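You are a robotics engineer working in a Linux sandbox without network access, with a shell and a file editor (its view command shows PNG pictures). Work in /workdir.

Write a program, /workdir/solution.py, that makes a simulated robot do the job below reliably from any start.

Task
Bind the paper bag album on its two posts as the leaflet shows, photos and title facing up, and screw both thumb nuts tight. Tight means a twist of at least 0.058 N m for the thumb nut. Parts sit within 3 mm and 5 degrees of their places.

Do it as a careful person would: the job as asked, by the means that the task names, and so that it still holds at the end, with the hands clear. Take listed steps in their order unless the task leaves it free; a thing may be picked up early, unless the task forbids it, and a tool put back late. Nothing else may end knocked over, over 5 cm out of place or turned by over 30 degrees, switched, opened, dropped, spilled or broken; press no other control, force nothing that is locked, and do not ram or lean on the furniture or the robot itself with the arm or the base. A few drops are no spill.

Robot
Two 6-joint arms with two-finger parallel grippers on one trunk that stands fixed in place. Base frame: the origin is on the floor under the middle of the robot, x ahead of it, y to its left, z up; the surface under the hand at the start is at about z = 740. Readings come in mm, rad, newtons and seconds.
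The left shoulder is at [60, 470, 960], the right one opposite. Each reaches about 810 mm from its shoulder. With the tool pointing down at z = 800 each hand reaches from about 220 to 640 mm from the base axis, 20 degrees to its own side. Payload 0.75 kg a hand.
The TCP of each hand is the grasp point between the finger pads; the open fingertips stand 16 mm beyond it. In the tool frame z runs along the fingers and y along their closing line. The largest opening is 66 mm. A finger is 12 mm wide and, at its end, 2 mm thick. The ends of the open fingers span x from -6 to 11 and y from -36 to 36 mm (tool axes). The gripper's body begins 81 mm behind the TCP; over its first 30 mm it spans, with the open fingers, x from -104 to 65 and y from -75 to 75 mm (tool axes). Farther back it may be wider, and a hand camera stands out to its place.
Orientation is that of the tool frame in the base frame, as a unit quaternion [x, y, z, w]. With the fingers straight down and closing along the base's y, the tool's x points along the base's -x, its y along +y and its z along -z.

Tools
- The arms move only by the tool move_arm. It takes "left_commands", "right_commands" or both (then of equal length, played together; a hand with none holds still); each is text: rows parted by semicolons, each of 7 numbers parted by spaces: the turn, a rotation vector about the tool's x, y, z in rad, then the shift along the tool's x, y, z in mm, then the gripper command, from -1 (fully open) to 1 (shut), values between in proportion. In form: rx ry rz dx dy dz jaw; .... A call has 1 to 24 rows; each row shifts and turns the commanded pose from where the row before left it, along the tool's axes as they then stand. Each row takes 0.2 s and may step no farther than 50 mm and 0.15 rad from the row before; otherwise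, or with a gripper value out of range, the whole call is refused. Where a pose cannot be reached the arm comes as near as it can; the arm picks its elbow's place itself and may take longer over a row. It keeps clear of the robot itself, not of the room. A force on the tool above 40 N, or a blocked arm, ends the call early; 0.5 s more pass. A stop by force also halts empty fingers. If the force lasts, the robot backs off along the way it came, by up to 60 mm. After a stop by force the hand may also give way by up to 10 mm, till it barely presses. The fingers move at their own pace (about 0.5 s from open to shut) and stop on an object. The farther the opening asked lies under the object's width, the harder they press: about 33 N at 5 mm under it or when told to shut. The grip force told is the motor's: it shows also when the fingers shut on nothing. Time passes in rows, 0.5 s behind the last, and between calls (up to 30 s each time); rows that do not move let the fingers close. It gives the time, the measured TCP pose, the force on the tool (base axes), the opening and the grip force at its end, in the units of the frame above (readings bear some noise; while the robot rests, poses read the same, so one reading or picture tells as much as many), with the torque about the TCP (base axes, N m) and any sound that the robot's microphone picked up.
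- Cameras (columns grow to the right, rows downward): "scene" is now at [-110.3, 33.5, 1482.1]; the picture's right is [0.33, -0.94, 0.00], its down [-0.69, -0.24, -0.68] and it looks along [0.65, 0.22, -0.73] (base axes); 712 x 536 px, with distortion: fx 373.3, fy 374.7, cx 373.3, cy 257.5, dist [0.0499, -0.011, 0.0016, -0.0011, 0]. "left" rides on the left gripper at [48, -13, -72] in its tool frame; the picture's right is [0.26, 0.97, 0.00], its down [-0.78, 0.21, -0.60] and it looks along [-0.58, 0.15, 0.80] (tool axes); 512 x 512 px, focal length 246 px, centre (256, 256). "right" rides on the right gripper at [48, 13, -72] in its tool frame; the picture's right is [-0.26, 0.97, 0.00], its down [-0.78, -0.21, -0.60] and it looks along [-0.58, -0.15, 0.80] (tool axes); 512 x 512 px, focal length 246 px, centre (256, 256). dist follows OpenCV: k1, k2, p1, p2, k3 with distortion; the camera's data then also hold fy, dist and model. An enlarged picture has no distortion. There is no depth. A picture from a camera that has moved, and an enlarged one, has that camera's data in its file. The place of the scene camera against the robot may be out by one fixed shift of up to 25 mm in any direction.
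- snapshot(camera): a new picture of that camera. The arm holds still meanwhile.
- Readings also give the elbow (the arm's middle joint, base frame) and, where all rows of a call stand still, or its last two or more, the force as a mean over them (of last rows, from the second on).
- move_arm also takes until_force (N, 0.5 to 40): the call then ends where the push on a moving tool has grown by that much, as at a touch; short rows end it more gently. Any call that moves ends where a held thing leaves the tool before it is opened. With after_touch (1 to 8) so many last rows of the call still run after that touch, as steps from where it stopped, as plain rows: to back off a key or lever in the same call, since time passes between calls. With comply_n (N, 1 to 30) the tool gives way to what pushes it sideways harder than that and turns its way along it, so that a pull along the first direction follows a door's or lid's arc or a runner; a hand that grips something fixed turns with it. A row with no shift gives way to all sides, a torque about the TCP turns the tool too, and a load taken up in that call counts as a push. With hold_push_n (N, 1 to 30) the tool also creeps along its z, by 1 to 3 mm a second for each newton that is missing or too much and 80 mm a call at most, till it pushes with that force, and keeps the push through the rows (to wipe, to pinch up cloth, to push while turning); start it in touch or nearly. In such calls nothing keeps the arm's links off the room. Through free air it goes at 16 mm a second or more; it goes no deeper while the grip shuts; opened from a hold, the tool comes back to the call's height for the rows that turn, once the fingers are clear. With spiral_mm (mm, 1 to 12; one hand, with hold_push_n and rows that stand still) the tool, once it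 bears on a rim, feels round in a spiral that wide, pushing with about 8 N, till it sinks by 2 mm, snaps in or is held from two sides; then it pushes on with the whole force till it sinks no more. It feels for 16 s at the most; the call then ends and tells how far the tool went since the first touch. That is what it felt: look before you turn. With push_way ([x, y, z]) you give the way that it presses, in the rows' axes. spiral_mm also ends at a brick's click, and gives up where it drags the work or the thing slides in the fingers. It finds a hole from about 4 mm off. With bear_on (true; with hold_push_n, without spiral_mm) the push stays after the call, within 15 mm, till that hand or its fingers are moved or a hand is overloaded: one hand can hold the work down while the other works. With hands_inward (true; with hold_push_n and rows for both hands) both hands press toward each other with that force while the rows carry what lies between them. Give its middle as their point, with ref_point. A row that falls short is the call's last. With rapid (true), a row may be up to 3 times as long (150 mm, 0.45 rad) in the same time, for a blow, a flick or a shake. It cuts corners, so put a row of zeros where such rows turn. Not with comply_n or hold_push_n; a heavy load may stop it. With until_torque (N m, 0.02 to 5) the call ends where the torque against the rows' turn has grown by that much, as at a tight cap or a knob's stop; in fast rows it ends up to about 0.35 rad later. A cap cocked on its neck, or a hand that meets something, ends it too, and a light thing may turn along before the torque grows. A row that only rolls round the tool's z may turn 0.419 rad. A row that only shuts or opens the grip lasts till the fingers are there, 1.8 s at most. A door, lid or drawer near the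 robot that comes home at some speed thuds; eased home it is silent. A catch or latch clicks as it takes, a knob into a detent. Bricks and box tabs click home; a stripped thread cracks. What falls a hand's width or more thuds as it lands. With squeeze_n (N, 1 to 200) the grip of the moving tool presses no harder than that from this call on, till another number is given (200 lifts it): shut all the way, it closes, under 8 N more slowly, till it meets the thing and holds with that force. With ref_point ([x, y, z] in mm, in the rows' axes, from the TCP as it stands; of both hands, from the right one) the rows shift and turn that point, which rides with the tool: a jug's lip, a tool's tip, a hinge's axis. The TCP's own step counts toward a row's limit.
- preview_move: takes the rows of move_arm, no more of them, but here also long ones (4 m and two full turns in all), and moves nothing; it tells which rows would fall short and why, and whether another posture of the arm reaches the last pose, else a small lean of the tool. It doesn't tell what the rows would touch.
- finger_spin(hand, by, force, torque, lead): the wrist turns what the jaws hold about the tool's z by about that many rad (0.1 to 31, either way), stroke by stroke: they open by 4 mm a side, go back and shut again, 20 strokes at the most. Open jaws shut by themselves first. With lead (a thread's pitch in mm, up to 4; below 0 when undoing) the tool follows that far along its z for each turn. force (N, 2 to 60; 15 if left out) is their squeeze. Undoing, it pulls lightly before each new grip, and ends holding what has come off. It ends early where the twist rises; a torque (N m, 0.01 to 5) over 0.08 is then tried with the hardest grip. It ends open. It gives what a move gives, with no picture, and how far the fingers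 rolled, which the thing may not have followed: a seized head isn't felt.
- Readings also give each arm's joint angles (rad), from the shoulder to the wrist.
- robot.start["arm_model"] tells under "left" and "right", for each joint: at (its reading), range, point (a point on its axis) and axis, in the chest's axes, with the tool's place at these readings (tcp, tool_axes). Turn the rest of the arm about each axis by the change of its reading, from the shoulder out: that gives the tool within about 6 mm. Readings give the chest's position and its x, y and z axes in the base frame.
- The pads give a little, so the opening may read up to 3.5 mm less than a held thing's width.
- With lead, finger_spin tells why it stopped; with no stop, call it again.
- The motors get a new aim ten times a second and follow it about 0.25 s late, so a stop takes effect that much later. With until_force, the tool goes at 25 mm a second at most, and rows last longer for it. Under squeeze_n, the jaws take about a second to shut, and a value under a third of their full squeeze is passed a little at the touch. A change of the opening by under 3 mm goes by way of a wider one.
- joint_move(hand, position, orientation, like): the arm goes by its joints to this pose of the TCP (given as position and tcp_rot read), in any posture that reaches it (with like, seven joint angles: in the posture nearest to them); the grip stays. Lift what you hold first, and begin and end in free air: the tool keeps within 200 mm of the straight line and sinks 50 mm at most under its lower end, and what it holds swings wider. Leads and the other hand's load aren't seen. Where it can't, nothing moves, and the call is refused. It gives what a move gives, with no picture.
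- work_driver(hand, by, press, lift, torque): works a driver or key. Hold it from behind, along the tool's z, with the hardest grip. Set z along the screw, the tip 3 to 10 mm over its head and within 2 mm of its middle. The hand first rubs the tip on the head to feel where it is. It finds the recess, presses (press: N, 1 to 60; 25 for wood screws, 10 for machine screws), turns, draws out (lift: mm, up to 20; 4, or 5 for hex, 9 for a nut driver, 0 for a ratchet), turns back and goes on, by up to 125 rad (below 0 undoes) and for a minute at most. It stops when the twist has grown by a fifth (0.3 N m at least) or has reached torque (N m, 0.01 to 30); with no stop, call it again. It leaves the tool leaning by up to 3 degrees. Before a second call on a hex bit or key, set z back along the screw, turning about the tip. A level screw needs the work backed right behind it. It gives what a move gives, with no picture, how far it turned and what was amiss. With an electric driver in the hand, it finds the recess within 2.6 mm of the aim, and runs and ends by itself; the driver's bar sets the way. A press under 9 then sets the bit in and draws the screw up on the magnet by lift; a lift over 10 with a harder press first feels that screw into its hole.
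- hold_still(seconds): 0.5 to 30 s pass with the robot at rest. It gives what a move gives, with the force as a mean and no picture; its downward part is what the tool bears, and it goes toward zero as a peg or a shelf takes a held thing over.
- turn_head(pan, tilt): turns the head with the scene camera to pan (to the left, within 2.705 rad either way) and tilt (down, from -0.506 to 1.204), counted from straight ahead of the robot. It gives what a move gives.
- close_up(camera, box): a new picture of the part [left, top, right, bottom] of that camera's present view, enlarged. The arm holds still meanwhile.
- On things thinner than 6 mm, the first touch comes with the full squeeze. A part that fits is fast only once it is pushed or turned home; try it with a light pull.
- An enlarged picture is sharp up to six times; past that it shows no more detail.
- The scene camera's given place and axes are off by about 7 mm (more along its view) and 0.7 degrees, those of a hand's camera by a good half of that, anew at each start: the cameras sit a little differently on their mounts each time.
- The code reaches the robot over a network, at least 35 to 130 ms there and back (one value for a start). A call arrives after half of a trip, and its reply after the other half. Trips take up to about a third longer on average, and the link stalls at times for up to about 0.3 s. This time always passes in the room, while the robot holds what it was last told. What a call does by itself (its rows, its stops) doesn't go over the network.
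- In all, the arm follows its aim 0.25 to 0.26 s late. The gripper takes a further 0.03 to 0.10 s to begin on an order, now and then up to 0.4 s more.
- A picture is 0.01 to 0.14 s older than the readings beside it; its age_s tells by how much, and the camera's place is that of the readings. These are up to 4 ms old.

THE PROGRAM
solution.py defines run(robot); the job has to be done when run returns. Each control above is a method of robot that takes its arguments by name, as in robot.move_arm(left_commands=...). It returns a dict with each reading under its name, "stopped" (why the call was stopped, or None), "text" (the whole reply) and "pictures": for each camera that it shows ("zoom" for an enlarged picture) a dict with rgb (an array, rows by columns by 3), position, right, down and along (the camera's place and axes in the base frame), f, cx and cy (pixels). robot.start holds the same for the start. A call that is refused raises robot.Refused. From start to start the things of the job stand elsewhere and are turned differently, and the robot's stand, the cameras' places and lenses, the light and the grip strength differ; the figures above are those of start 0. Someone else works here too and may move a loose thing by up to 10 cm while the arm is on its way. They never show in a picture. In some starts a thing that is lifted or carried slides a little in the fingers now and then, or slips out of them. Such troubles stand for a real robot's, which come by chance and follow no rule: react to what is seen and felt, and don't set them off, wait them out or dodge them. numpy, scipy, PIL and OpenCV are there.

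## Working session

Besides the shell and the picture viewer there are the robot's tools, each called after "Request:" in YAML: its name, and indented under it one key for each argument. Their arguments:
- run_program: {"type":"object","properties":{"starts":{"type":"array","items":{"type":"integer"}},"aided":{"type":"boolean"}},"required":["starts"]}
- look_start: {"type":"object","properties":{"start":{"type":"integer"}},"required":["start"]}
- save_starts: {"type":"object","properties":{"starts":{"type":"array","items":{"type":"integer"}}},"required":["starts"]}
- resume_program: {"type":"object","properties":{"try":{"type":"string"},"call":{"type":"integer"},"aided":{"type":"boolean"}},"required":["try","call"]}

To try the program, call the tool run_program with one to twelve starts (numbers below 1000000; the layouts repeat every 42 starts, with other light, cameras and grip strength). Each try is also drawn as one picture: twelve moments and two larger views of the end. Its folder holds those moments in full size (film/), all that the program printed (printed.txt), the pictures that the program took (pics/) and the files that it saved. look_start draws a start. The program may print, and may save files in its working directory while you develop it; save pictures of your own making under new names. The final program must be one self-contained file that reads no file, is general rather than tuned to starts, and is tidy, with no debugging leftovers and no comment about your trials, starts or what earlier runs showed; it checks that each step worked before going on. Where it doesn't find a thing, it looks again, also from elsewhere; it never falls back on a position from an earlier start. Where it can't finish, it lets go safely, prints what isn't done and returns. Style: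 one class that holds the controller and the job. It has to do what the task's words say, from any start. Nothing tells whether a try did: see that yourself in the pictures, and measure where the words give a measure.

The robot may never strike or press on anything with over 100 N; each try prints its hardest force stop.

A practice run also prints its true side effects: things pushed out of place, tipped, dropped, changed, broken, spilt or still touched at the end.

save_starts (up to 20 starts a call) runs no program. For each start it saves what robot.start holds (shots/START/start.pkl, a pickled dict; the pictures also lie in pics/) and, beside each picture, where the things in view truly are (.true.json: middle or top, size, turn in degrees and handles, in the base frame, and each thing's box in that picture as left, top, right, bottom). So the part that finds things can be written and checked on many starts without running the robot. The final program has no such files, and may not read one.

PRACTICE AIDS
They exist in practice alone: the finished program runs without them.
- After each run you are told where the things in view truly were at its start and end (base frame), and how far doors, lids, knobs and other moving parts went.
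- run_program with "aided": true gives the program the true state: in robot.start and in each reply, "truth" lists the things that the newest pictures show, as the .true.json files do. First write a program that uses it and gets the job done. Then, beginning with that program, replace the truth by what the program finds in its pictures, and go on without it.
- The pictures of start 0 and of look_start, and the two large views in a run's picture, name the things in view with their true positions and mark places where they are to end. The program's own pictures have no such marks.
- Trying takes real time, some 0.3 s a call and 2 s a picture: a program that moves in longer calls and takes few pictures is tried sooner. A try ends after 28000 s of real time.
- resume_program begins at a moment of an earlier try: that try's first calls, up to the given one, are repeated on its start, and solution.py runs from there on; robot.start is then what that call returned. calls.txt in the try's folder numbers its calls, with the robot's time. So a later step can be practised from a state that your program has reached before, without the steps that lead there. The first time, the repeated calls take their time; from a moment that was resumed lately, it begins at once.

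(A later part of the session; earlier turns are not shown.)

```bash
cd /workdir
for n in 8; do sed -n '/NUT 1/,$p' runs/025_start$n/out.txt | grep -v -e jaws -e "settle .* in 0" | cut -c1-170 | awk 'NR<22 || (NR>22 && /stroke|NUT|TRUE|SOUND|STOP|miss/)' ; done; tail -12 runs/025_start8/out.txt | cut -c1-200
```

```text
264 NUT 1
269   loose fit 0.26 share 0.70 [ 205.39 -233.55  742.  ] moved [ 0.24 -0.9   0.  ] 1.7
269   loose fit 0.31 share 0.77 [ 205.41 -217.08  742.  ] moved [1.33 1.57 0.  ] -0.4
269   loose fit 0.30 share 0.81 [ 204.79 -203.93  742.  ] moved [0. 0. 0.] -2.1
269   loose fit 0.34 share 0.73 [ 204.18 -199.93  742.  ] moved [-1.33 -0.67  0.  ] 3.4
269   loose fit 0.30 share 0.95 [ 201.99 -200.43  742.  ] moved [ 2.94 -2.24  0.  ] -1.3
269   loose fit 0.28 share 0.78 [ 205.51 -197.06  742.  ] moved [ 0.   -0.67  0.  ] -2.1
269   loose fit 0.43 share 0.59 [ 209.97 -189.27  742.  ] moved [-2.    0.67  0.  ] 0.4
269   loose fit 0.26 share 0.73 [ 205.87 -189.58  742.  ] moved [0. 0. 0.] 1.3
269   loose fit 0.34 share 0.68 [ 205.16 -189.22  742.  ] moved [-0.71  0.    0.  ] 3.4
269   loose fit 0.29 share 0.82 [ 205.06 -181.86  742.  ] moved [-1.53 -0.9   0.  ] -3.4
269   loose fit 0.29 share 0.92 [ 203.66 -180.55  742.  ] moved [ 3.18 -0.67  0.  ] -1.7
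269   loose fit 0.32 share 0.61 [ 209.28 -158.09  742.  ] moved [0.9  1.33 0.  ] 0.0
269   loose fit 0.31 share 0.84 [ 205.45 -157.58  742.  ] moved [ 3.17 -3.17  0.  ] 3.4
269   loose fit 0.33 share 0.58 [ 209.88 -152.01  742.  ] moved [1.14 0.24 0.  ] 0.0
269   loose fit 0.33 share 1.00 [ 180.02 -132.07  770.  ] moved [ 0.45 -0.68  0.  ] -3.3
269   loose fit 0.32 share 0.62 [ 208.53 -132.35  742.  ] moved [-2. -2.  0.] -3.4
269   loose fit 0.32 share 0.61 [ 209.56 -123.54  742.  ] moved [-1.33 -1.8   0.  ] -3.4
269   loose fit 0.28 share 0.72 [ 207.73 -122.09  742.  ] moved [ 2.94 -0.7   0.  ] 3.4
269   loose fit 0.37 share 0.47 [201.92 -69.44 742.  ] moved [0.   1.33 0.  ] -0.8
270   loose fit 0.36 share 0.16 [ 220.52 -169.67  742.  ] moved [3.17 0.16 0.  ] 1.7
320   nut miss [-0.31 -0.12 -1.27]
322   TRUE [([75.0, 52.0, 853.0], 75.0, 0, [846.0, 860.0])]
322 stroke left 140 [ 0.14  0.1  -0.98]
332   stroke F8 w17.7 [ 0.49 -0.29  1.96] [-0.18 -0.44  1.03] tw -0.015 0.006 Tz 0.05 lag [-1.85 -0.27  3.14] 
339   stroke F8 w17.1 [-0.87 -0.6  -1.47] [ 0.43 -0.17 -1.88] tw 0.006 0.027 Tz 0.06 lag [-3.03 -6.76  5.14] 
344   stroke F8 w17.1 [ 0.42 -0.18  1.03] [ 0.33 -0.63  0.62] tw -0.024 0.015 Tz 0.05 lag [ 4.03 -3.68  1.14] 
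349   stroke F8 w17.1 [ 0.95 -0.91  0.15] [ 0.57 -0.43 -0.33] tw -0.010 0.023 Tz 0.06 lag [ 0.3   1.65 10.14] 
356   stroke F8 w16.7 [ 0.82 -1.24 -4.54] [ 0.1  -0.7  -1.63] tw -0.028 0.032 Tz 0.08 lag [4.11 3.12 6.14] 
364   stroke F8 w17.1 [-0.   -0.24 -4.87] [ 0.74 -1.05 -2.34] tw -0.019 0.040 Tz 0.07 lag [2.24 8.3  5.14] 
369   stroke F8 w17.1 [ 0.93 -0.38  0.64] [ 0.73 -0.88 -0.2 ] tw -0.008 0.083 Tz 0.11 lag [ 4.02 -5.68 10.14] 
374   stroke F8 w16.7 [ 1.07 -1.05  1.1 ] [ 0.49 -0.75  0.55] tw 0.003 0.010 Tz 0.05 lag [ 5.49 -0.68  1.14] 
379   stroke F8 w16.7 [ 0.45 -0.69  0.09] [ 0.44 -0.47 -0.3 ] tw -0.044 0.060 Tz 0.09 lag [ 3.89 -3.08 10.14] 
384   stroke F8 w16.7 [ 0.59 -0.53  0.24] [ 0.73 -0.65 -0.38] tw -0.033 0.037 Tz 0.06 lag [ 0.33 -6.02  6.14] 
389   stroke F8 w16.7 [ 1.09 -0.32  0.23] [ 0.54 -0.35 -0.47] tw 0.006 0.043 Tz 0.08 lag [ 4.43 -1.08  6.14] 
394   stroke F8 w17.1 [-0.01 -0.68  0.26] [ 0.33  0.7  -0.99] tw -0.069 0.020 Tz 0.05 lag [  2.35 -18.6    1.14] 
399   stroke F8 w16.7 [ 1.03 -1.08 -0.58] [ 0.02 -0.07 -1.25] tw -0.012 0.050 Tz 0.09 lag [  7.17 -13.51   1.14] 
404   stroke F8 w16.7 [ 0.49 -0.75 -0.02] [ 0.3  -0.23 -0.75] tw -0.045 0.056 Tz 0.08 lag [  7.25 -21.38  -0.86] 
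409   stroke F8 w16.7 [ 0.36 -0.87 -0.34] [ 0.9  -0.48 -1.02] tw -0.023 0.007 Tz -0.03 lag [ 9.49 -4.89 -0.86] 
414   stroke F8 w16.7 [ 0.84 -0.78 -1.23] [ 0.69 -0.77 -2.07] tw 0.021 0.125 Tz 0.16 lag [  9.1  -12.72   6.14] 
419   TRUE [([75.0, 52.0, 848.0], 65.0, 0, [842.0, 855.0])]
419 NUT 0
505   nut miss [-0.65  0.28 -0.79]
507   TRUE [([5.0, 52.0, 853.0], -67.0, 0, [846.0, 860.0]), ([75.0, 52.0, 848.0], 65.0, 0, [842.0, 855.0])]
507 stroke left 150 [-0. -0. -1.]
516   stroke F8 w17.7 [-0.62 -1.01 -2.66] [-0.92 -0.5  -2.41] tw -0.050 0.000 Tz 0.00 lag [ 10.82 -12.99   3.69] 
524   stroke F8 w17.7 [ 0.42 -1.63  1.08] [-0.42 -0.16  0.35] tw -0.011 0.011 Tz 0.01 lag [13.32 -5.65 -3.31] 
530   stroke F8 w16.7 [-0.27  0.22 -1.44] [ 0.1  -0.69 -1.73] tw -0.000 0.040 Tz 0.04 lag [12.8  -9.02 -1.31] 
536   stroke F8 w17.7 [-1.03  0.18 -1.31] [ 0.68 -1.01 -1.17] tw -0.039 0.020 Tz 0.02 lag [ 14.49 -19.94  -6.31] 
542   stroke F8 w17.7 [-0.14  0.5  -0.89] [ 0.67 -1.3  -0.77] tw -0.000 0.019 Tz 0.02 lag [ 16.36 -22.58  -6.31] 
549   stroke F8 w17.7 [-0.58  1.26 -0.54] [ 1.18 -1.84 -0.61] tw 0.000 0.049 Tz 0.05 lag [ 14.65 -19.35  -8.31] 
557   stroke F8 w17.7 [ 0.31 -0.39  0.33] [ 0.03 -0.75 -0.25] tw -0.010 0.040 Tz 0.04 lag [ 12.81 -17.6   -4.31] 
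563   stroke F8 w17.7 [-0.03  0.32  0.25] [ 0.57 -1.07  0.43] tw -0.009 -0.011 Tz -0.01 lag [ 14.51 -23.15  -6.31] 
569   stroke F8 w17.7 [-0.01  0.1  -0.3 ] [ 0.15 -0.49  0.29] tw -0.050 0.049 Tz 0.05 lag [ 16.67 -26.51  -6.31] 
575   stroke F8 w17.7 [-0.17  0.75 -0.13] [ 0.45 -0.68  0.48] tw -0.029 0.019 Tz 0.02 lag [ 14.59 -21.81 -11.31] 
583   stroke F8 w17.4 [ 0.27 -0.37  0.49] [-0.41 -0.26  0.55] tw -0.010 0.060 Tz 0.06 lag [ 14.54 -24.78  -6.31] 
592   stroke F8 w17.1 [-0.42 -0.23 -1.51] [-0.16  0.28  0.38] tw -0.001 0.060 Tz 0.06 lag [ 12.66 -24.59  -6.31] 
598   stroke F8 w17.7 [-0.64  0.81 -0.19] [0.22 0.39 0.45] tw -0.030 0.020 Tz 0.02 lag [ 10.69 -24.18  -4.31] 
604   stroke F8 w17.4 [-0.9   0.71 -0.78] [-0.47  0.57  0.86] tw -0.018 0.070 Tz 0.07 lag [ 12.65 -18.12  -6.31] 
610   stroke F8 w16.7 [-0.55  0.38 -0.42] [0.07 0.5  0.65] tw -0.010 0.051 Tz 0.05 lag [ 12.77 -22.55  -3.31] 
616   stroke F12 w16.7 [-0.8   1.3  -0.12] [-0.45  1.36  1.16] tw 0.010 0.130 Tz 0.13 lag [ 16.73 -29.03  -4.31] 
621 STOP stopped in row 15 (left hand): the held thing left the tool; the commanded pose is now the measured one t: 1160.3 | left_position: [478.3, 144.7, 868.1] | left_t
622   stroke F12 w16.7 [-0.15  1.3  -0.59] [ 5.57 11.81  3.82] tw -0.010 0.002 Tz 0.00 lag [ 0.05 -1.06 -1.99] 
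629 STOP stopped in row 1 (left hand): the held thing left the tool; the commanded pose is now the measured one t: 1176.1 | left_position: [465.0, 132.3, 872.1] | left_tc
628   settle 3.19 in 3
629 STOP stopped in row 1 (left hand): the held thing left the tool; the commanded pose is now the measured one t: 1176.1 | left_position: [465.0, 132.3, 872.1] | left_tcp_rot: [0.811, -0.586, -0.003,
630   jaws 0 -> 0.0 1.9 dt 3.1
630 TROUBLE Traceback (most recent call last):
  File "solution.py", line 15, in run
    for F in [8]*n+([8,8,12,12,17,17,25,25,200,200] if i==0 else [8,8]): b.turn_nut(arm,i,axes,held,F)
                                                                         ~~~~~~~~~~^^^^^^^^^^^^^^^^^^^
  File "/workdir/dev/core.py", line 1633, in turn_nut
    raise Trouble('a nut is not on its post')
RuntimeError: a nut is not on its post

631 CHECK end
```

```bash
cd /workdir; for n in 4 9 1; do echo "== $n"; sed -n '/NUT 1/,$p' runs/025_start$n/out.txt | grep -E "stroke|NUT|TRUE|SOUND|STOP|miss" | sed 's/ lag.*//; s/  */ /g; s/stroke //' | cut -c1-130 | awk -v n=$n 'n!=9 || NR%2==0 || !/F8/' ; done
```

```text
== 4
280 NUT 1
336 nut miss [-0.08 -0.38 -0.73]
338 TRUE [([75.0, 52.0, 853.0], 46.0, 0, [846.0, 860.0])]
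338 left 80 [ 0.59 0. -0.81]
346 F8 w17.8 [-1.15 0.34 -3.12] [ 0.89 1.04 -2.23] tw 0.025 -0.009 Tz 0.12
351 F8 w17.4 [-0.73 -0.49 -0.11] [1.2 0.3 0.17] tw -0.039 -0.045 Tz 0.09
357 F8 w17.0 [ 1.28 -0.16 2.22] [ 1.56 -1.27 2.33] tw 0.032 -0.050 Tz 0.10
364 F8 w17.4 [ 0.69 0.18 -5.22] [ 0.63 1.05 -4.02] tw -0.013 -0.051 Tz 0.08
370 F8 w17.6 [ 2.73 -0.37 6.1 ] [ 1.9 -3.14 5.96] tw 0.023 0.026 Tz 0.12
374 F8 w17.8 [-1.44 -0.7 -0.84] [ 1.46 0.64 -0.2 ] tw 0.071 -0.027 Tz 0.10
378 F8 w17.2 [-0.04 -0.6 -1.2 ] [ 1.57 1.19 -0.17] tw -0.018 0.010 Tz 0.14
382 F8 w17.6 [-0.04 -0.98 -0.63] [ 1.12 -0.03 -0.13] tw 0.044 0.006 Tz 0.11
386 F8 w17.2 [-0.63 -0.56 -1.04] [ 1.37 -0.21 -0.23] tw 0.019 -0.024 Tz 0.08
390 F8 w16.8 [ 0.93 -0.59 -0.13] [ 1.06 -0.78 0.8 ] tw 0.010 -0.033 Tz 0.08
394 F8 w17.2 [ 0.77 -0.74 0.12] [ 0.58 -0.41 0.71] tw 0.008 0.008 Tz 0.10
398 F8 w17.4 [-0.89 0.03 0.14] [1.21 0.07 1.04] tw 0.125 -0.018 Tz 0.09
402 F8 w17.6 [ 0.94 -0.79 0.6 ] [ 0.7 -0.27 1.34] tw 0.023 -0.025 Tz 0.12
406 F8 w17.6 [-0.26 -0.52 1.35] [1.15 0.31 1.39] tw 0.036 -0.058 Tz 0.10
410 F8 w17.6 [-0.66 -0.5 0.15] [ 0.54 -0.51 1.21] tw -0.000 -0.081 Tz 0.06
414 F8 w17.4 [-0.33 -0.46 -0.06] [ 0.6 -0.14 0.62] tw 0.013 -0.065 Tz 0.07
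418 F8 w16.8 [-0.2 -0.89 -0.04] [ 0.77 -0.34 1.11] tw -0.003 -0.006 Tz 0.12
422 F8 w17.4 [-0.15 -0.84 0.63] [ 0.48 -0.04 0.83] tw 0.067 -0.034 Tz 0.13
429 F8 w16.6 [-0.99 -0.83 2.13] [1.32 0.88 2.65] tw 0.004 -0.052 Tz 0.08
433 F8 w16.6 [-0.9 -1.04 0.27] [1.33 1.37 1.45] tw 0.009 -0.069 Tz 0.08
439 F8 w17.4 [-1.66 -0.27 -0.78] [1.07 0.62 0.07] tw 0.036 -0.090 Tz 0.07
443 F8 w16.6 [ 0.42 -0.82 0.54] [1.23 0.06 1.55] tw -0.021 -0.050 Tz 0.09
447 F8 w17.4 [ 0.89 -0.62 0.03] [0.89 0.07 0.32] tw 0.044 -0.041 Tz 0.08
451 F8 w16.6 [-0.57 -0.22 1.12] [1.35 0.32 1.75] tw 0.006 0.037 Tz 0.10
455 F8 w16.8 [-0.42 -0.89 -0.51] [ 0.42 0.28 -0.17] tw -0.020 -0.006 Tz 0.12
459 STOP stopped in row 21 (left hand): the held thing left the tool; the commanded pose is now the measured one t: 815.4 | left_p
460 F8 w17.4 [ 0.83 -0.78 0.51] [ 4.25 -2.28 11.28] tw 0.019 -0.036 Tz 0.06
465 TRUE [([75.0, 51.0, 848.0], 37.0, 0, [842.0, 855.0])]
465 NUT 0
511 nut miss [-0.14 0.02 -1.6 ]
513 TRUE [([5.0, 51.0, 853.0], -133.0, 0, [846.0, 860.0]), ([75.0, 51.0, 848.0], 37.0, 0, [842.0, 855.0])]
513 left 120 [ 0.33 0.09 -0.94]
523 F8 w16.8 [-1.39 -0.16 -5.52] [ 1.56 0.42 -2.66] tw -0.010 0.024 Tz 0.07
528 F8 w17.6 [ 2.45 -0.29 -1.05] [ 0.87 -0.98 -0.37] tw 0.077 0.012 Tz 0.07
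533 F8 w17.8 [ 0.68 -0.59 -0.09] [ 0.95 -0.71 0.09] tw 0.024 0.020 Tz 0.08
538 F8 w17.4 [ 1.07 -0.1 0.22] [ 0.43 -0.41 0.79] tw -0.022 0.029 Tz 0.08
543 F8 w17.6 [ 0.59 -0.48 -0.91] [ 0.53 -0.2 -0.19] tw 0.020 0.021 Tz 0.10
550 F8 w17.6 [-0.45 0.02 -4.67] [ 0.62 0.98 -4.13] tw -0.036 -0.010 Tz 0.07
555 F8 w16.6 [ 0.31 -0.37 -1.05] [ 0.72 -0.37 -0.67] tw -0.032 -0.025 Tz 0.06
563 F8 w17.6 [ 1.47 -0.24 4.98] [ 0.58 -1.12 -0.69] tw 0.001 -0.009 Tz 0.06
570 F8 w17.6 [ 0.53 -0.89 1.05] [ 0.71 -1.24 0.51] tw -0.015 0.043 Tz 0.09
577 F8 w17.8 [ 0.44 -1.03 -0.59] [ 0.77 -0.27 -0.67] tw -0.041 -0.029 Tz 0.04
582 F8 w17.2 [-0.52 -0.94 -1.32] [ 0.95 0.3 -2.55] tw -0.001 -0.019 Tz 0.05
588 F8 w17.6 [-1.83 0.57 1.26] [ 0.94 -0.52 0.41] tw 0.010 0.042 Tz 0.10
595 F8 w17.6 [ 0.31 -0.23 1.14] [ 0.65 -0.41 0.43] tw 0.007 0.015 Tz 0.07
603 F8 w17.8 [-1.93 0.89 -5.62] [ 0.26 1.81 -5.11] tw 0.034 -0.006 Tz 0.06
611 F8 w16.6 [-0.02 -0.08 1.19] [ 0.43 -0.05 1.17] tw -0.076 -0.040 Tz 0.06
619 F8 w16.6 [-1.16 -0.46 2.05] [0.48 0.34 0.51] tw -0.029 0.004 Tz 0.08
626 F8 w17.6 [-1.92 -0.16 -0.2 ] [ 0.61 1.67 -0.48] tw 0.050 0.033 Tz 0.10
== 9
279 NUT 1
340 nut miss [-0.56 -0.6 -2.89]
342 TRUE [([75.0, 52.0, 853.0], 96.0, 0, [846.0, 860.0])]
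342 left 70 [ 0.59 0. -0.81]
354 F8 w17.9 [-0.81 1.11 -0.21] [ 0.52 -0.06 -0.02] tw -0.002 0.009 Tz 0.14
362 F8 w17.9 [-0.95 0.5 -0.67] [-0.09 -0.06 -0.35] tw 0.038 -0.032 Tz 0.11
370 F8 w17.9 [ 0.62 0.11 -0.4 ] [ 0.12 -0.19 -0.12] tw 0.022 -0.041 Tz 0.12
378 F8 w17.9 [ 0.26 0.25 -0.67] [ 0.92 -0.71 -0.35] tw 0.030 -0.018 Tz 0.12
386 F8 w17.9 [-0.24 0.72 0.71] [ 0.48 -0.56 0.58] tw 0.015 -0.027 Tz 0.08
400 F8 w17.9 [-0.9 1.02 -4.05] [-0.57 0.19 -3.68] tw -0.040 -0.063 Tz 0.11
413 F8 w17.9 [-1.3 0.98 -1.06] [-0.34 0.59 -0.91] tw 0.051 -0.004 Tz 0.12
426 F8 w17.9 [-0.26 0. -2.39] [-0.37 0.75 -2.18] tw 0.088 0.015 Tz 0.11
440 F8 w19.8 [ 0.02 1.44 -3.85] [-0.32 0.34 -3.16] tw -0.084 0.006 Tz 0.12
454 F8 w17.9 [-1.1 1.18 -3.81] [-0.64 0.86 -3.11] tw 0.006 -0.094 Tz 0.12
466 F8 w17.9 [ 1.04 -0.18 -2. ] [-0.01 -0.34 -1.59] tw -0.018 -0.013 Tz 0.11
478 F8 w17.9 [2.09 0.01 2.09] [ 0.27 -0.99 0.74] tw -0.053 0.012 Tz 0.12
490 F8 w16.7 [-0.81 0.26 0.1 ] [ 0.13 -0.35 0.19] tw 0.039 -0.011 Tz 0.12
501 F8 w17.9 [1.15 0.07 0.39] [ 0.23 -1.13 1.03] tw -0.001 -0.000 Tz 0.13
510 F8 w17.9 [ 0.08 0.39 -0.41] [ 0.24 -1.51 0.02] tw -0.016 -0.019 Tz 0.12
515 TRUE [([74.0, 53.0, 849.0], 178.0, 0, [842.0, 855.0])]
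515 NUT 0
615 nut miss [-0.92 -0.18 -2.34]
617 TRUE [([4.0, 53.0, 853.0], 67.0, 0, [846.0, 860.0]), ([74.0, 53.0, 849.0], 178.0, 0, [842.0, 855.0])]
617 left 50 [ 0.38 -0.45 -0.81]
625 F8 w16.7 [ 0.77 -0.5 -0.21] [-0.17 -1.25 0.49] tw -0.032 0.058 Tz 0.18
637 F8 w17.1 [ 1.35 -0.55 -0.47] [-0.18 -0.62 0.19] tw -0.080 0.050 Tz 0.16
646 F8 w16.7 [-0.1 -0.18 0.41] [0.49 0.09 1.15] tw -0.052 0.014 Tz 0.14
654 F8 w16.7 [-0.18 0.19 1.37] [ 0.26 -0.1 1.34] tw 0.023 -0.007 Tz 0.12
662 F8 w17.1 [-0.45 0.2 0.23] [-0.01 0.61 0.79] tw -0.071 0.088 Tz 0.22
670 F8 w16.7 [-0.49 -0.06 0.38] [ 0.06 -0.37 0.8 ] tw -0.050 0.065 Tz 0.16
678 F8 w16.7 [-0.72 0. 1.27] [0.61 0.31 1.56] tw -0.014 -0.014 Tz 0.11
686 F8 w16.7 [-0.3 -0.01 -0.01] [ 0.56 -0.68 0.6 ] tw -0.061 0.020 Tz 0.15
694 F8 w17.1 [-0.12 -0.9 1.63] [ 0.57 -0.93 2.04] tw -0.008 0.056 Tz 0.15
702 F8 w16.7 [-0.32 -0.05 0.12] [ 1.09 -0.26 0.37] tw 0.031 0.063 Tz 0.17
710 F8 w16.7 [-0.17 -0.64 1.07] [ 0.6 -0.78 1.31] tw -0.060 0.008 Tz 0.13
718 F8 w16.7 [-0.36 0.31 0.74] [-0.08 -0.65 1.03] tw 0.049 0.064 Tz 0.16
726 F8 w16.7 [-1.14 0.65 0.59] [0.62 0.07 0.81] tw -0.095 0.025 Tz 0.13
734 F8 w16.7 [-0.36 -0.26 0.78] [0.37 0.5 1.02] tw -0.032 -0.025 Tz 0.12
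742 F8 w16.7 [-1.01 0.08 0.65] [0.49 0.09 0.91] tw -0.072 -0.038 Tz 0.10
750 F8 w16.7 [ 0.15 -0.36 0.28] [ 0.05 -0.72 0.9 ] tw -0.031 0.036 Tz 0.17
758 F8 w16.7 [-0.42 -0.01 0.06] [ 0.98 -0.31 0.35] tw -0.079 0.088 Tz 0.15
766 F8 w16.7 [-0.21 0.51 0.38] [0.18 0.82 0.67] tw 0.032 0.088 Tz 0.19
774 F8 w16.7 [-0.17 -0.21 -0.15] [ 0.17 -0.35 -0.17] tw -0.010 0.052 Tz 0.14
782 F8 w16.7 [ 0.41 -1.12 0.36] [ 0.24 -1.41 0.67] tw -0.008 0.017 Tz 0.14
790 F8 w16.7 [ 0.21 -0.64 0.73] [ 0.33 -0.69 1.06] tw -0.062 -0.006 Tz 0.12
794 F12 w16.7 [-0.06 -0.02 0.55] [ 0.95 -0.66 0.73] tw -0.072 0.034 Tz 0.13
798 F12 w16.7 [ 0.28 -0.7 1.14] [ 1.08 -1.56 1.66] tw -0.033 0.050 Tz 0.13
802 F17 w16.3 [ 0.47 -0.73 0.05] [ 0.9 -0.38 0.79] tw -0.069 0.053 Tz 0.16
806 F17 w16.3 [ 0.46 -1.34 1.07] [ 0.66 -1.13 1.58] tw 0.038 0.107 Tz 0.17
811 F25 w16.3 [ 0.5 0.27 -1.94] [ 1.16 0.22 -1.6 ] tw 0.044 0.004 Tz 0.11
815 F25 w16.3 [-0.25 0.04 0.15] [0.82 0.3 0.5 ] tw -0.057 0.101 Tz 0.15
819 F200 w16.3 [ 0.46 -0.58 1.04] [ 0.79 -0.77 1.21] tw -0.054 0.161 Tz 0.26
823 F200 w16.3 [ 0.04 -0.18 -0.03] [ 0.93 -1.07 0.19] tw 0.047 0.383 Tz 0.47
828 TRUE [([5.0, 52.0, 848.0], 17.0, 0, [842.0, 855.0]), ([75.0, 52.0, 849.0], 177.0, 0, [842.0, 855.0])]
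== 1
257 NUT 1
315 nut miss [ 0.3 -0.47 -1.56]
317 TRUE [([75.0, 52.0, 853.0], 127.0, 0, [846.0, 860.0])]
317 left 150 [-0. -0. -1.]
327 F8 w17.9 [-0.54 -0.08 -1.79] [-0.82 -0.24 -1.38] tw -0.000 0.040 Tz 0.04
336 F8 w17.3 [ 0.09 -0.13 0.32] [ 0.01 -0.28 -0.13] tw 0.040 0.020 Tz 0.02
343 F8 w17.3 [-0.11 -0.08 0.01] [-0.08 -0.24 -0.47] tw 0.010 0.001 Tz 0.00
350 F8 w17.9 [ 0.1 -0.12 0.84] [ 0.69 -0.53 0.06] tw -0.001 -0.001 Tz 0.00
356 F8 w17.9 [-0.69 0.9 0.05] [ 1.42 -1.03 0.15] tw -0.000 0.050 Tz 0.05
364 F8 w17.9 [-0.24 -0. 0.46] [ 1.29 -0.72 0.28] tw 0.000 0.041 Tz 0.04
370 F8 w17.9 [-0.49 0.28 0.07] [ 0.86 -0.54 0.05] tw -0.000 0.040 Tz 0.04
376 F8 w17.9 [-0.89 0.06 0.15] [ 0.73 -0.92 0.69] tw 0.000 0.041 Tz 0.04
382 F8 w17.9 [-1.44 0.82 0.48] [ 1.13 -0.47 1.9 ] tw -0.039 0.020 Tz 0.02
389 F8 w17.6 [-0.96 0.86 -2.42] [-0.18 -0.42 0.96] tw -0.040 0.040 Tz 0.04
395 F8 w17.9 [-0.78 0.84 -0.74] [ 0.7 -0.33 1.27] tw -0.051 0.020 Tz 0.02
401 F8 w17.6 [-1. 0.52 -0.6 ] [0.03 0.27 1.67] tw -0.010 0.010 Tz 0.01
408 F8 w17.3 [-1.36 0.89 -1.73] [-0.69 0.11 0.48] tw -0.001 0.030 Tz 0.03
417 F8 w16.6 [-1.87 1.88 -4.1 ] [-1.39 -0.01 1.43] tw -0.010 0.049 Tz 0.05
426 F8 w17.3 [-2.3 2.21 -5.01] [0.8 1.84 2.46] tw 0.020 0.009 Tz 0.01
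432 TRUE [([74.0, 56.0, 853.0], -137.0, 2, [846.0, 860.0])]
432 NUT 0
479 nut miss [3.73 0.06 6.57]
490 nut miss [ 2.16 -1.49 6.26]
503 nut miss [-0.15 -0.6 3.05]
```

```bash
cd /workdir; ls; wc -l src/* dev/*.py
```

```text
dev
out.txt
pics
runs
shots
solution.py
src
start0
   112 src/00_head.py
    24 src/05_init.py
   201 src/10_arm.py
   221 src/20_see.py
   207 src/30_plan.py
   195 src/40_match.py
   231 src/45_survey.py
   105 src/50_grip.py
    62 src/60_hold.py
    93 src/70_sheets.py
    91 src/75_loose.py
   102 src/80_nuts.py
    21 src/90_job.py
    14 dev/build.py
    15 dev/cam0.py
  1674 dev/core.py
    15 dev/d24.py
    93 dev/devbot.py
     5 dev/dry.py
    15 dev/exp_stack.py
    16 dev/feas.py
    11 dev/jl.py
    30 dev/kin.py
    49 dev/lib0.py
   119 dev/loc.py
    33 dev/mock.py
    14 dev/mont.py
    18 dev/ov.py
    16 dev/show.py
     6 dev/sv.py
  3808 total
```

```bash
cd /workdir; cat src/00_head.py src/05_init.py src/10_arm.py
```

```text
"""Binds a paper bag album on its two posts with a two-armed robot.

All places are in mm in the board's frame: x and y from the middle of the
cutting board, z as in the robot's base frame.
"""
from types import SimpleNamespace

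import cv2
import numpy as np
from scipy.spatial.transform import Rotation

X, Y, Z = np.eye(3)
DOWN = np.diag([-1.0, 1.0, -1.0])

# The arms.
UPPER_ARM, FOREARM, HAND = np.array([59.55, 0.0, 300.0]), 300.0, 199.7
JOINT_LOW = np.array([-3.0, -1.7, 0.42, -2.98, 0.25, -2.98])
JOINT_HIGH = np.array([3.0, 1.2, 2.9, 2.98, 2.12, 2.98])
OPENING = 66.0

# What is estimated for each arm: joint offsets, sag under weight, the camera's seat,
# the board's place and turn, and small joint offsets that hold only nearby.
OFFSET, SAG, SEAT, SEAT_TURN = slice(0, 6), slice(6, 10), slice(10, 13), slice(13, 16)
ORIGIN, YAW, NEARBY = slice(16, 19), 19, slice(20, 26)
SPREAD = np.r_[0.016, 0.008, 0.01, 0.04, 0.025, 0.045, [0.002] * 4, [4.0] * 3, [0.006] * 3,
               15.0, 15.0, 1.0, 0.01, [0.0009] * 6]

# The board and the grid printed on it, whose lines stray a little from their pitch.
TABLE, MAT, BOARD = 740.0, 758.0, np.array([165.0, 345.0])
PITCH, GRID = 25.4, np.array([0.0, 12.7])
STRAY = np.zeros((2, 41))
STRAY[0, 14:27] = [-.18, .03, .03, .08, -.13, .13, .15, .14, -.02, .19, -.18, -.18, -.36]
STRAY[1, 7:33] = [-.07, .12, -.33, -.22, -.02, .2, -.13, .02, .24, .46, -.14, .01, .21,
                  -.16, -.34, .06, -.31, -.09, -.21, .11, -.03, .17, -.07, .16, .01, .21]
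#CONST

Trouble = RuntimeError


def turn(vector):
    """Rotation matrices from rotation vectors."""
    return Rotation.from_rotvec(np.array(vector, float)).as_matrix()


def turn_of(matrix):
    """Rotation vectors from rotation matrices."""
    return Rotation.from_matrix(np.array(matrix)).as_rotvec()


def about(axis, angle):
    """Rotation matrices about a unit axis, for an angle or an array of angles."""
    k = np.cross(np.eye(3), axis)
    angle = np.asarray(angle, float)[..., None, None]
    return np.eye(3) + np.sin(angle) * k + (1 - np.cos(angle)) * (k @ k)


def norm(vector):
    return np.linalg.norm(vector, axis=-1)


def unit(vector):
    return vector / norm(vector)[..., None]


def apply(matrix, vector):
    return np.einsum('...ij,...j->...i', matrix, vector)


def lattice(*axes):
    """All combinations of the given values, one to a row."""
    return np.stack(np.meshgrid(*axes, indexing='ij'), -1).reshape(-1, len(axes)).astype(float)


def project(view, points):
    local = (np.asarray(points, float) - view.p) @ view.R
    return local[..., :2] / np.maximum(local[..., 2:], 1e-3) * view.f + view.c


def rays(view, pixels):
    flat = (np.asarray(pixels, float) - view.c) / view.f
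    return np.concatenate([flat, np.ones_like(flat[..., :1])], -1) @ view.R.T


def at_height(view, pixels, z):
    """Where the rays through these pixels meet a level plane."""
    way = rays(view, pixels)
    return view.p + way * ((z - view.p[2]) / np.minimum(way[..., 2:], -1e-6))


def in_view(view, points, margin=0):
    pixels = project(view, points)
    size = np.array(view.rgb.shape[1::-1])
    ahead = (np.asarray(points) - view.p) @ view.R[:, 2] > 5
    return ahead & (pixels > margin).all(-1) & (pixels < size - 1 - margin).all(-1)


def flatten(view, image, corner, across, down, size, how=cv2.INTER_LINEAR):
    """The picture as it lies on a plane: pixel (i, j) shows corner + i * across + j * down."""
    lens = np.array([[view.f, 0, view.c[0]], [0, view.f, view.c[1]], [0, 0, 1]])
    matrix = lens @ view.R.T @ np.stack([across, down, np.asarray(corner) - view.p], 1)
    return cv2.warpPerspective(image, matrix, tuple(int(n) for n in size), flags=how | cv2.WARP_INVERSE_MAP)


def changed(thing, **values):
    return SimpleNamespace(**{**vars(thing), **values})


def shrunk(view, factor):
    """The same view with a coarser picture."""
    rgb = cv2.resize(view.rgb, None, fx=1 / factor, fy=1 / factor, interpolation=cv2.INTER_AREA)
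    return changed(view, rgb=rgb, f=view.f / factor, c=(view.c + 0.5) / factor - 0.5, edges=None)
#FUNC
# What is fixed on the board: the rack's slots, the nest's outline and the two rails.
SLOTS, RACK, NEST = (-118.0, -60.0, -2.0, 56.0, 117.0), -235.0, ((-26, 106), (-72, 72))
RAILS, RAIL_ENDS = (8.0, 102.0), (141, 330)
#FUNC
class Part:
    def __init__(self, robot):
        self.robot, self.now = robot, robot.start
        self.left, self.right = self.arms = self.new_arm('left'), self.new_arm('right')
        self.things, self.loose, self.top = {}, {}, 807.0
        self.head, self.numbers = None, iter(range(10 ** 6))
        self.posts = np.array([[5.0, 52.0, TIPS], [75.0, 52.0, TIPS]])

    def furnish(self, origin):
        """Enters what stands at a fixed place on and round the board."""
        self.things.update(table=block((-900, 900), (-1200, 1200), TABLE), board=box([0, 0, MAT - 20], [*BOARD, 20]),
                           stand=block((-900, 178 - origin[0]), (-1200, 1200), 835), nest=block(*NEST, 811))
        for i, (x, top) in enumerate(((209, 770), (215, 810), (237, 860), (267, 930), (309, 1010))):
            self.things['leaflet%d' % i] = block((x, 600), (-420, 420), top)
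        for i, (post, x) in enumerate(zip(self.posts, RAILS)):
            self.things['post%d' % i] = box(post - 25 * Z, [3, 3, 25])
            self.things['rail%d' % i] = block((x - 4, x + 4), RAIL_ENDS, 768)
        for i, x in enumerate(SLOTS):
            self.things['slot%d' % i] = block((x - 11, x + 11), (RACK - 63, RACK + 63), 777)
            self.things['sheet%d' % i] = block((x - 5, x + 5), (RACK - 57, RACK + 57), 886 if i == 4 else 880)
class Part:
    # ------------------------------------------------------------------ the arms

    def new_arm(self, name):
        start = self.robot.start
        arm = SimpleNamespace(
            name=name, side=-1.0 if name == 'left' else 1.0,
            shoulder=np.array(start['arm_model'][name]['point'][1]) + np.round(start['chest position']),
            state=np.zeros(26), doubt=np.diag(SPREAD ** 2), aim=None,
            trim=np.zeros((2, 6)), jaw=-1.0, held=None, load=None, gripped=0.0, best_score=0.0)
        arm.state[SAG] = 0.003
        arm.fixed_at = self.joints(arm)
        _, _, tcp, axes = self.chain(arm, arm.fixed_at)
        view = self.view_of(start['pictures'][name])
        arm.camera = changed(view, p=(view.p - tcp) @ axes, R=axes.T @ view.R, mat_tint=np.zeros(2))
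        return arm

    def call(self, control, **arguments):
        reply = getattr(self.robot, control)(**arguments)
        if 'left_position' in reply:
            self.now = reply
        return reply

    @staticmethod
    def chain(arm, q):
        """Elbow, wrist, TCP and tool axes of the ideal arm, in the base frame."""
        q = np.asarray(q)
        waist = about(Z, arm.side * q[..., 0])
        elbow = arm.shoulder + waist @ about(Y, q[..., 1]) @ UPPER_ARM
        fore = waist @ about(Y, q[..., 1] + q[..., 2])
        wrist = elbow + FOREARM * fore[..., 2]
        axes = fore @ about(Z, arm.side * q[..., 3]) @ about(Y, q[..., 4]) @ about(Z, arm.side * q[..., 5])
        return elbow, wrist, wrist + HAND * axes[..., 2], axes

    @staticmethod
    def unchain(arm, tcp, axes):
        """Joint angles of the ideal arm for poses in the base frame; out of reach it is stretched."""
        wrist = tcp - HAND * axes[..., 2] - arm.shoulder
        upper, crook = norm(UPPER_ARM), np.arctan2(UPPER_ARM[0], UPPER_ARM[2])
        heading = np.arctan2(wrist[..., 1], wrist[..., 0])
        bend = np.arccos(np.clip((norm(wrist) ** 2 - upper ** 2 - FOREARM ** 2) / (2 * upper * FOREARM), -1, 1))
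        lean = (np.arctan2(norm(wrist[..., :2]), wrist[..., 2])
                - np.arctan2(FOREARM * np.sin(bend), upper + FOREARM * np.cos(bend)))
        rest = about(Y, -lean - bend) @ about(Z, -heading) @ axes
        return np.stack([arm.side * heading, lean - crook, bend + crook,
                         arm.side * np.arctan2(rest[..., 1, 2], rest[..., 0, 2]),
                         np.arccos(np.clip(rest[..., 2, 2], -1, 1)),
                         arm.side * np.arctan2(rest[..., 2, 1], -rest[..., 2, 0])], -1)

    @staticmethod
    def weights(arm, q):
        """How hard gravity turns the shoulder, the elbow and the first two wrist joints; about 1 at most."""
        fore = q[..., 1] + q[..., 2]
        pitch = np.sin(fore) * np.cos(q[..., 4]) * np.cos(q[..., 3]) + np.cos(fore) * np.sin(q[..., 4])
        hand = np.sin(fore) * np.cos(q[..., 4]) + np.cos(fore) * np.sin(q[..., 4]) * np.cos(q[..., 3])
        elbow = 0.8 * np.sin(fore) + 0.2 * hand
        return np.stack([0.6 * np.sin(q[..., 1] + 0.2) + 0.4 * elbow, elbow,
                         -np.sin(fore) * np.sin(q[..., 4]) * np.sin(q[..., 3]), pitch], -1)

    def joints(self, arm):
        """The joint readings, refined by the finer reading of the TCP's place."""
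        q = np.array(self.now[arm.name + '_joint angles'])[[0, 1, 3, 4, 5, 6]]
        tcp = self.chain(arm, q + np.vstack([np.zeros(6), 1e-5 * np.eye(6)]))[2]
        slope = (tcp[1:] - tcp[0]).T / 1e-5
        miss = self.now[arm.name + '_position'] - tcp[0]
        return q + slope.T @ np.linalg.solve(slope @ slope.T + 300.0 ** 2 * np.eye(3), miss)

    def bending(self, arm, q, state):
        """What the true joint angles have beyond those that are read."""
        extra = state[..., OFFSET] + state[..., NEARBY] + 0 * q
        extra[..., 1:5] += state[..., SAG] * self.weights(arm, q)
        return extra

    def links(self, arm, q, state=None):
        """The true elbow, wrist, TCP and tool axes at these readings, in the board's frame."""
        state = arm.state if state is None else state
        *points, axes = self.chain(arm, q + self.bending(arm, q, state))
        back = about(Z, -state[..., YAW])
        return [apply(back, point - state[..., ORIGIN]) for point in points] + [back @ axes]

    def pose(self, arm, q=None):
        return self.links(arm, self.joints(arm) if q is None else q)[2:]

    def solve(self, arm, tcp, axes):
        """The readings at which the tool truly has these poses."""
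        forth = about(Z, arm.state[YAW])
        q = self.unchain(arm, apply(forth, np.asarray(tcp, float)) + arm.state[ORIGIN], forth @ axes)
        return q - self.bending(arm, q - arm.state[OFFSET], arm.state)

    def lag(self, arm, q, way):
        """How far each joint comes to rest from its command, by the way it last moved; 0 for one at ease."""
        weight = np.r_[0.0, self.weights(arm, q), 0.0]
        sag = np.array([0, 28, 9, 8, 5, 0]) * weight + [0, 6, 0, 0, 0, 0]
        band = np.array([3.1, 7, 7, 2, 4.3, 3.3]) + np.array([0, 18, 2, 2, 0, 0]) * abs(weight)
        return (sag - way * band) / 1000 + arm.trim.mean(0) + way * (arm.trim[0] - arm.trim[1]) / 2

    def take_up(self, arm):
        """Commands the pose where the arm stands, so that its command is known again."""
        q = self.joints(arm)
        arm.aim = q - self.lag(arm, q, 0)
        _, _, tcp, axes = self.chain(arm, arm.aim)
        self.call('joint_move', hand=arm.name, position=tcp.tolist(),
                  orientation=Rotation.from_matrix(axes).as_quat().tolist(), like=np.insert(arm.aim, 2, 0).tolist())

    def send(self, arm, aims, jaws=None, **options):
        """Plays joint commands as rows of the tool; tells whether all of them were played."""
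        jaws = [arm.jaw] * len(aims) if jaws is None else jaws
        rows, last = [], arm.aim
        for aim, jaw in zip(aims, jaws):
            _, _, ends, axes = self.chain(arm, np.array([last, aim]))
            count = int(max(norm(ends[1] - ends[0]) / 47, norm(turn_of(axes[0].T @ axes[1])) / 0.14)) + 1
            steps = np.linspace(last, aim, count + 1)
            _, _, tcp, axes = self.chain(arm, steps)
            for i in range(count):
                row = [*turn_of(axes[i].T @ axes[i + 1]), *((tcp[i + 1] - tcp[i]) @ axes[i]), jaw]
                rows.append((' '.join('%.6f' % value for value in row), steps[i + 1], jaw))
            last = aim
        for first in range(0, len(rows), 24):
            some = rows[first:first + 24]
            reply = self.call('move_arm', **{arm.name + '_commands': ';'.join(row[0] for row in some)}, **options)
            _, arm.aim, arm.jaw = some[-1]
            short = reply['stopped'] or 'out of reach' in reply['text']
            if short:
                self.take_up(arm)
            if arm.held is not None and self.width(arm) < 0.4 * arm.gripped:
                arm.held = arm.load = None
                raise Trouble('a part slipped out of the %s hand' % arm.name)
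            if short:
                return False
        return True

    def follow(self, arm, path, pace=1.0, jaw=None, learn=True, **options):
        """Moves along finely spaced joint readings, leading each joint by its lag."""
        path = np.vstack([self.joints(arm), path])
        _, _, tcp, axes = self.chain(arm, path)
        cost = np.max([norm(np.diff(tcp, axis=0)) / 35, abs(np.diff(path, axis=0)).max(1) / 0.14,
                       norm(turn_of(axes[:-1].transpose(0, 2, 1) @ axes[1:])) / 0.11], 0)
        cost = np.r_[0, np.cumsum(cost + 1e-9)] / pace
        count = int(cost[-1]) + 1
        shares = np.r_[0.4, np.ones(count - 1), 0.4] if count > 1 else np.ones(1)
        marks = np.cumsum(shares) / shares.sum() * cost[-1]
        points = np.stack([np.interp(marks, cost, joint) for joint in path.T], 1)
        aims, last, way = [], path[0], np.zeros(6)
        for point in points:
            moves = abs(point - last) > 4e-4
            way, last = np.where(moves, np.sign(point - last), way), np.where(moves, point, last)
            aims.append(point - self.lag(arm, point, way))
        done = self.send(arm, aims, None if jaw is None else [jaw] * len(aims), **options)
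        if done and learn:
            miss = np.clip(self.joints(arm) - points[-1], -0.015, 0.015) * abs(way)
            arm.trim[(way < 0).astype(int), np.arange(6)] += np.array([0.2, 0.3, 0.15, 0.1, 0.1, 0.1]) * miss
            arm.trim = np.clip(arm.trim, -0.02, 0.02)
        return done

    def line(self, arm, start, end, count=24):
        """Joint readings along the straight way between two poses."""
        share = np.linspace(0, 1, count + 1)[1:, None]
        axes = start[1] @ turn(share * turn_of(start[1].T @ end[1]))
        return self.solve(arm, start[0] + share * (np.asarray(end[0]) - start[0]), axes)

    def glide(self, arm, tcp, axes=None, **options):
        start = self.pose(arm)
        return self.follow(arm, self.line(arm, start, (tcp, start[1] if axes is None else axes)), **options)

    def slopes(self, arm, point):
        """The joints, a point that rides with the tool, the tool's axes, and how both follow each joint."""
        q = self.joints(arm)
        places, frames = self.pose(arm, q + np.vstack([np.zeros(6), 1e-5 * np.eye(6)]))
        places = places + frames @ point
        return q, places[0], frames[0], np.hstack([places[1:] - places[0], turn_of(frames[1:] @ frames[0].T)]).T / 1e-5

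    def settle(self, arm, goal, axes, point, within=0.7, above=(-1.0, 1.0), slant=(0.025, 0.025, 0.012), tries=6):
        """Brings a point that rides with the tool to where the shoulder alone would lower it onto a goal.

        It ends between the given heights above the goal; what is left of the error sideways is given back.
        """
        for attempt in range(tries + 1):
            q, place, now, slope = self.slopes(arm, point)
            fall, height = slope[:3, 1] / slope[2, 1], place[2] - goal[2]
            aside, skew = goal + height * fall - place, turn_of(axes @ now.T)
            square, level = (abs(skew) < slant).all(), above[0] < height < above[1]
            if norm(aside) < within and square and level or attempt == tries:
                return norm(aside)
            if square:
                step = np.r_[np.linalg.solve(slope[:3, :3], aside), np.zeros(3)]
            else:
                step = np.linalg.solve(slope, np.r_[aside, skew])
            landing = height + slope[2] @ step - slope[2, 1] * step[1]
            step[1] = 0 if above[0] < landing < above[1] else (np.mean(above) - landing) / slope[2, 1]
            step[[0, 2]] *= norm(slope[:2, [0, 2]].T) * abs(step[[0, 2]]) > 0.55 * within
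            self.follow(arm, [q + step])

    def sink(self, arm, point, depth, rows=3, **options):
        """Lowers the tool by the shoulder alone, which leaves the other joints where they stick."""
        q, _, _, slope = self.slopes(arm, point)
        step = -depth / slope[2, 1] * np.eye(6)[1]
        return self.send(arm, np.linspace(q, q + step, rows + 1)[1:] - self.lag(arm, q, np.sign(step)), **options)

    def set_jaws(self, arm, width, rows=3, **options):
        self.send(arm, [arm.aim] * rows, [1 - 2 * width / OPENING] * rows, **options)
        return self.now[arm.name + '_grip_width']
```

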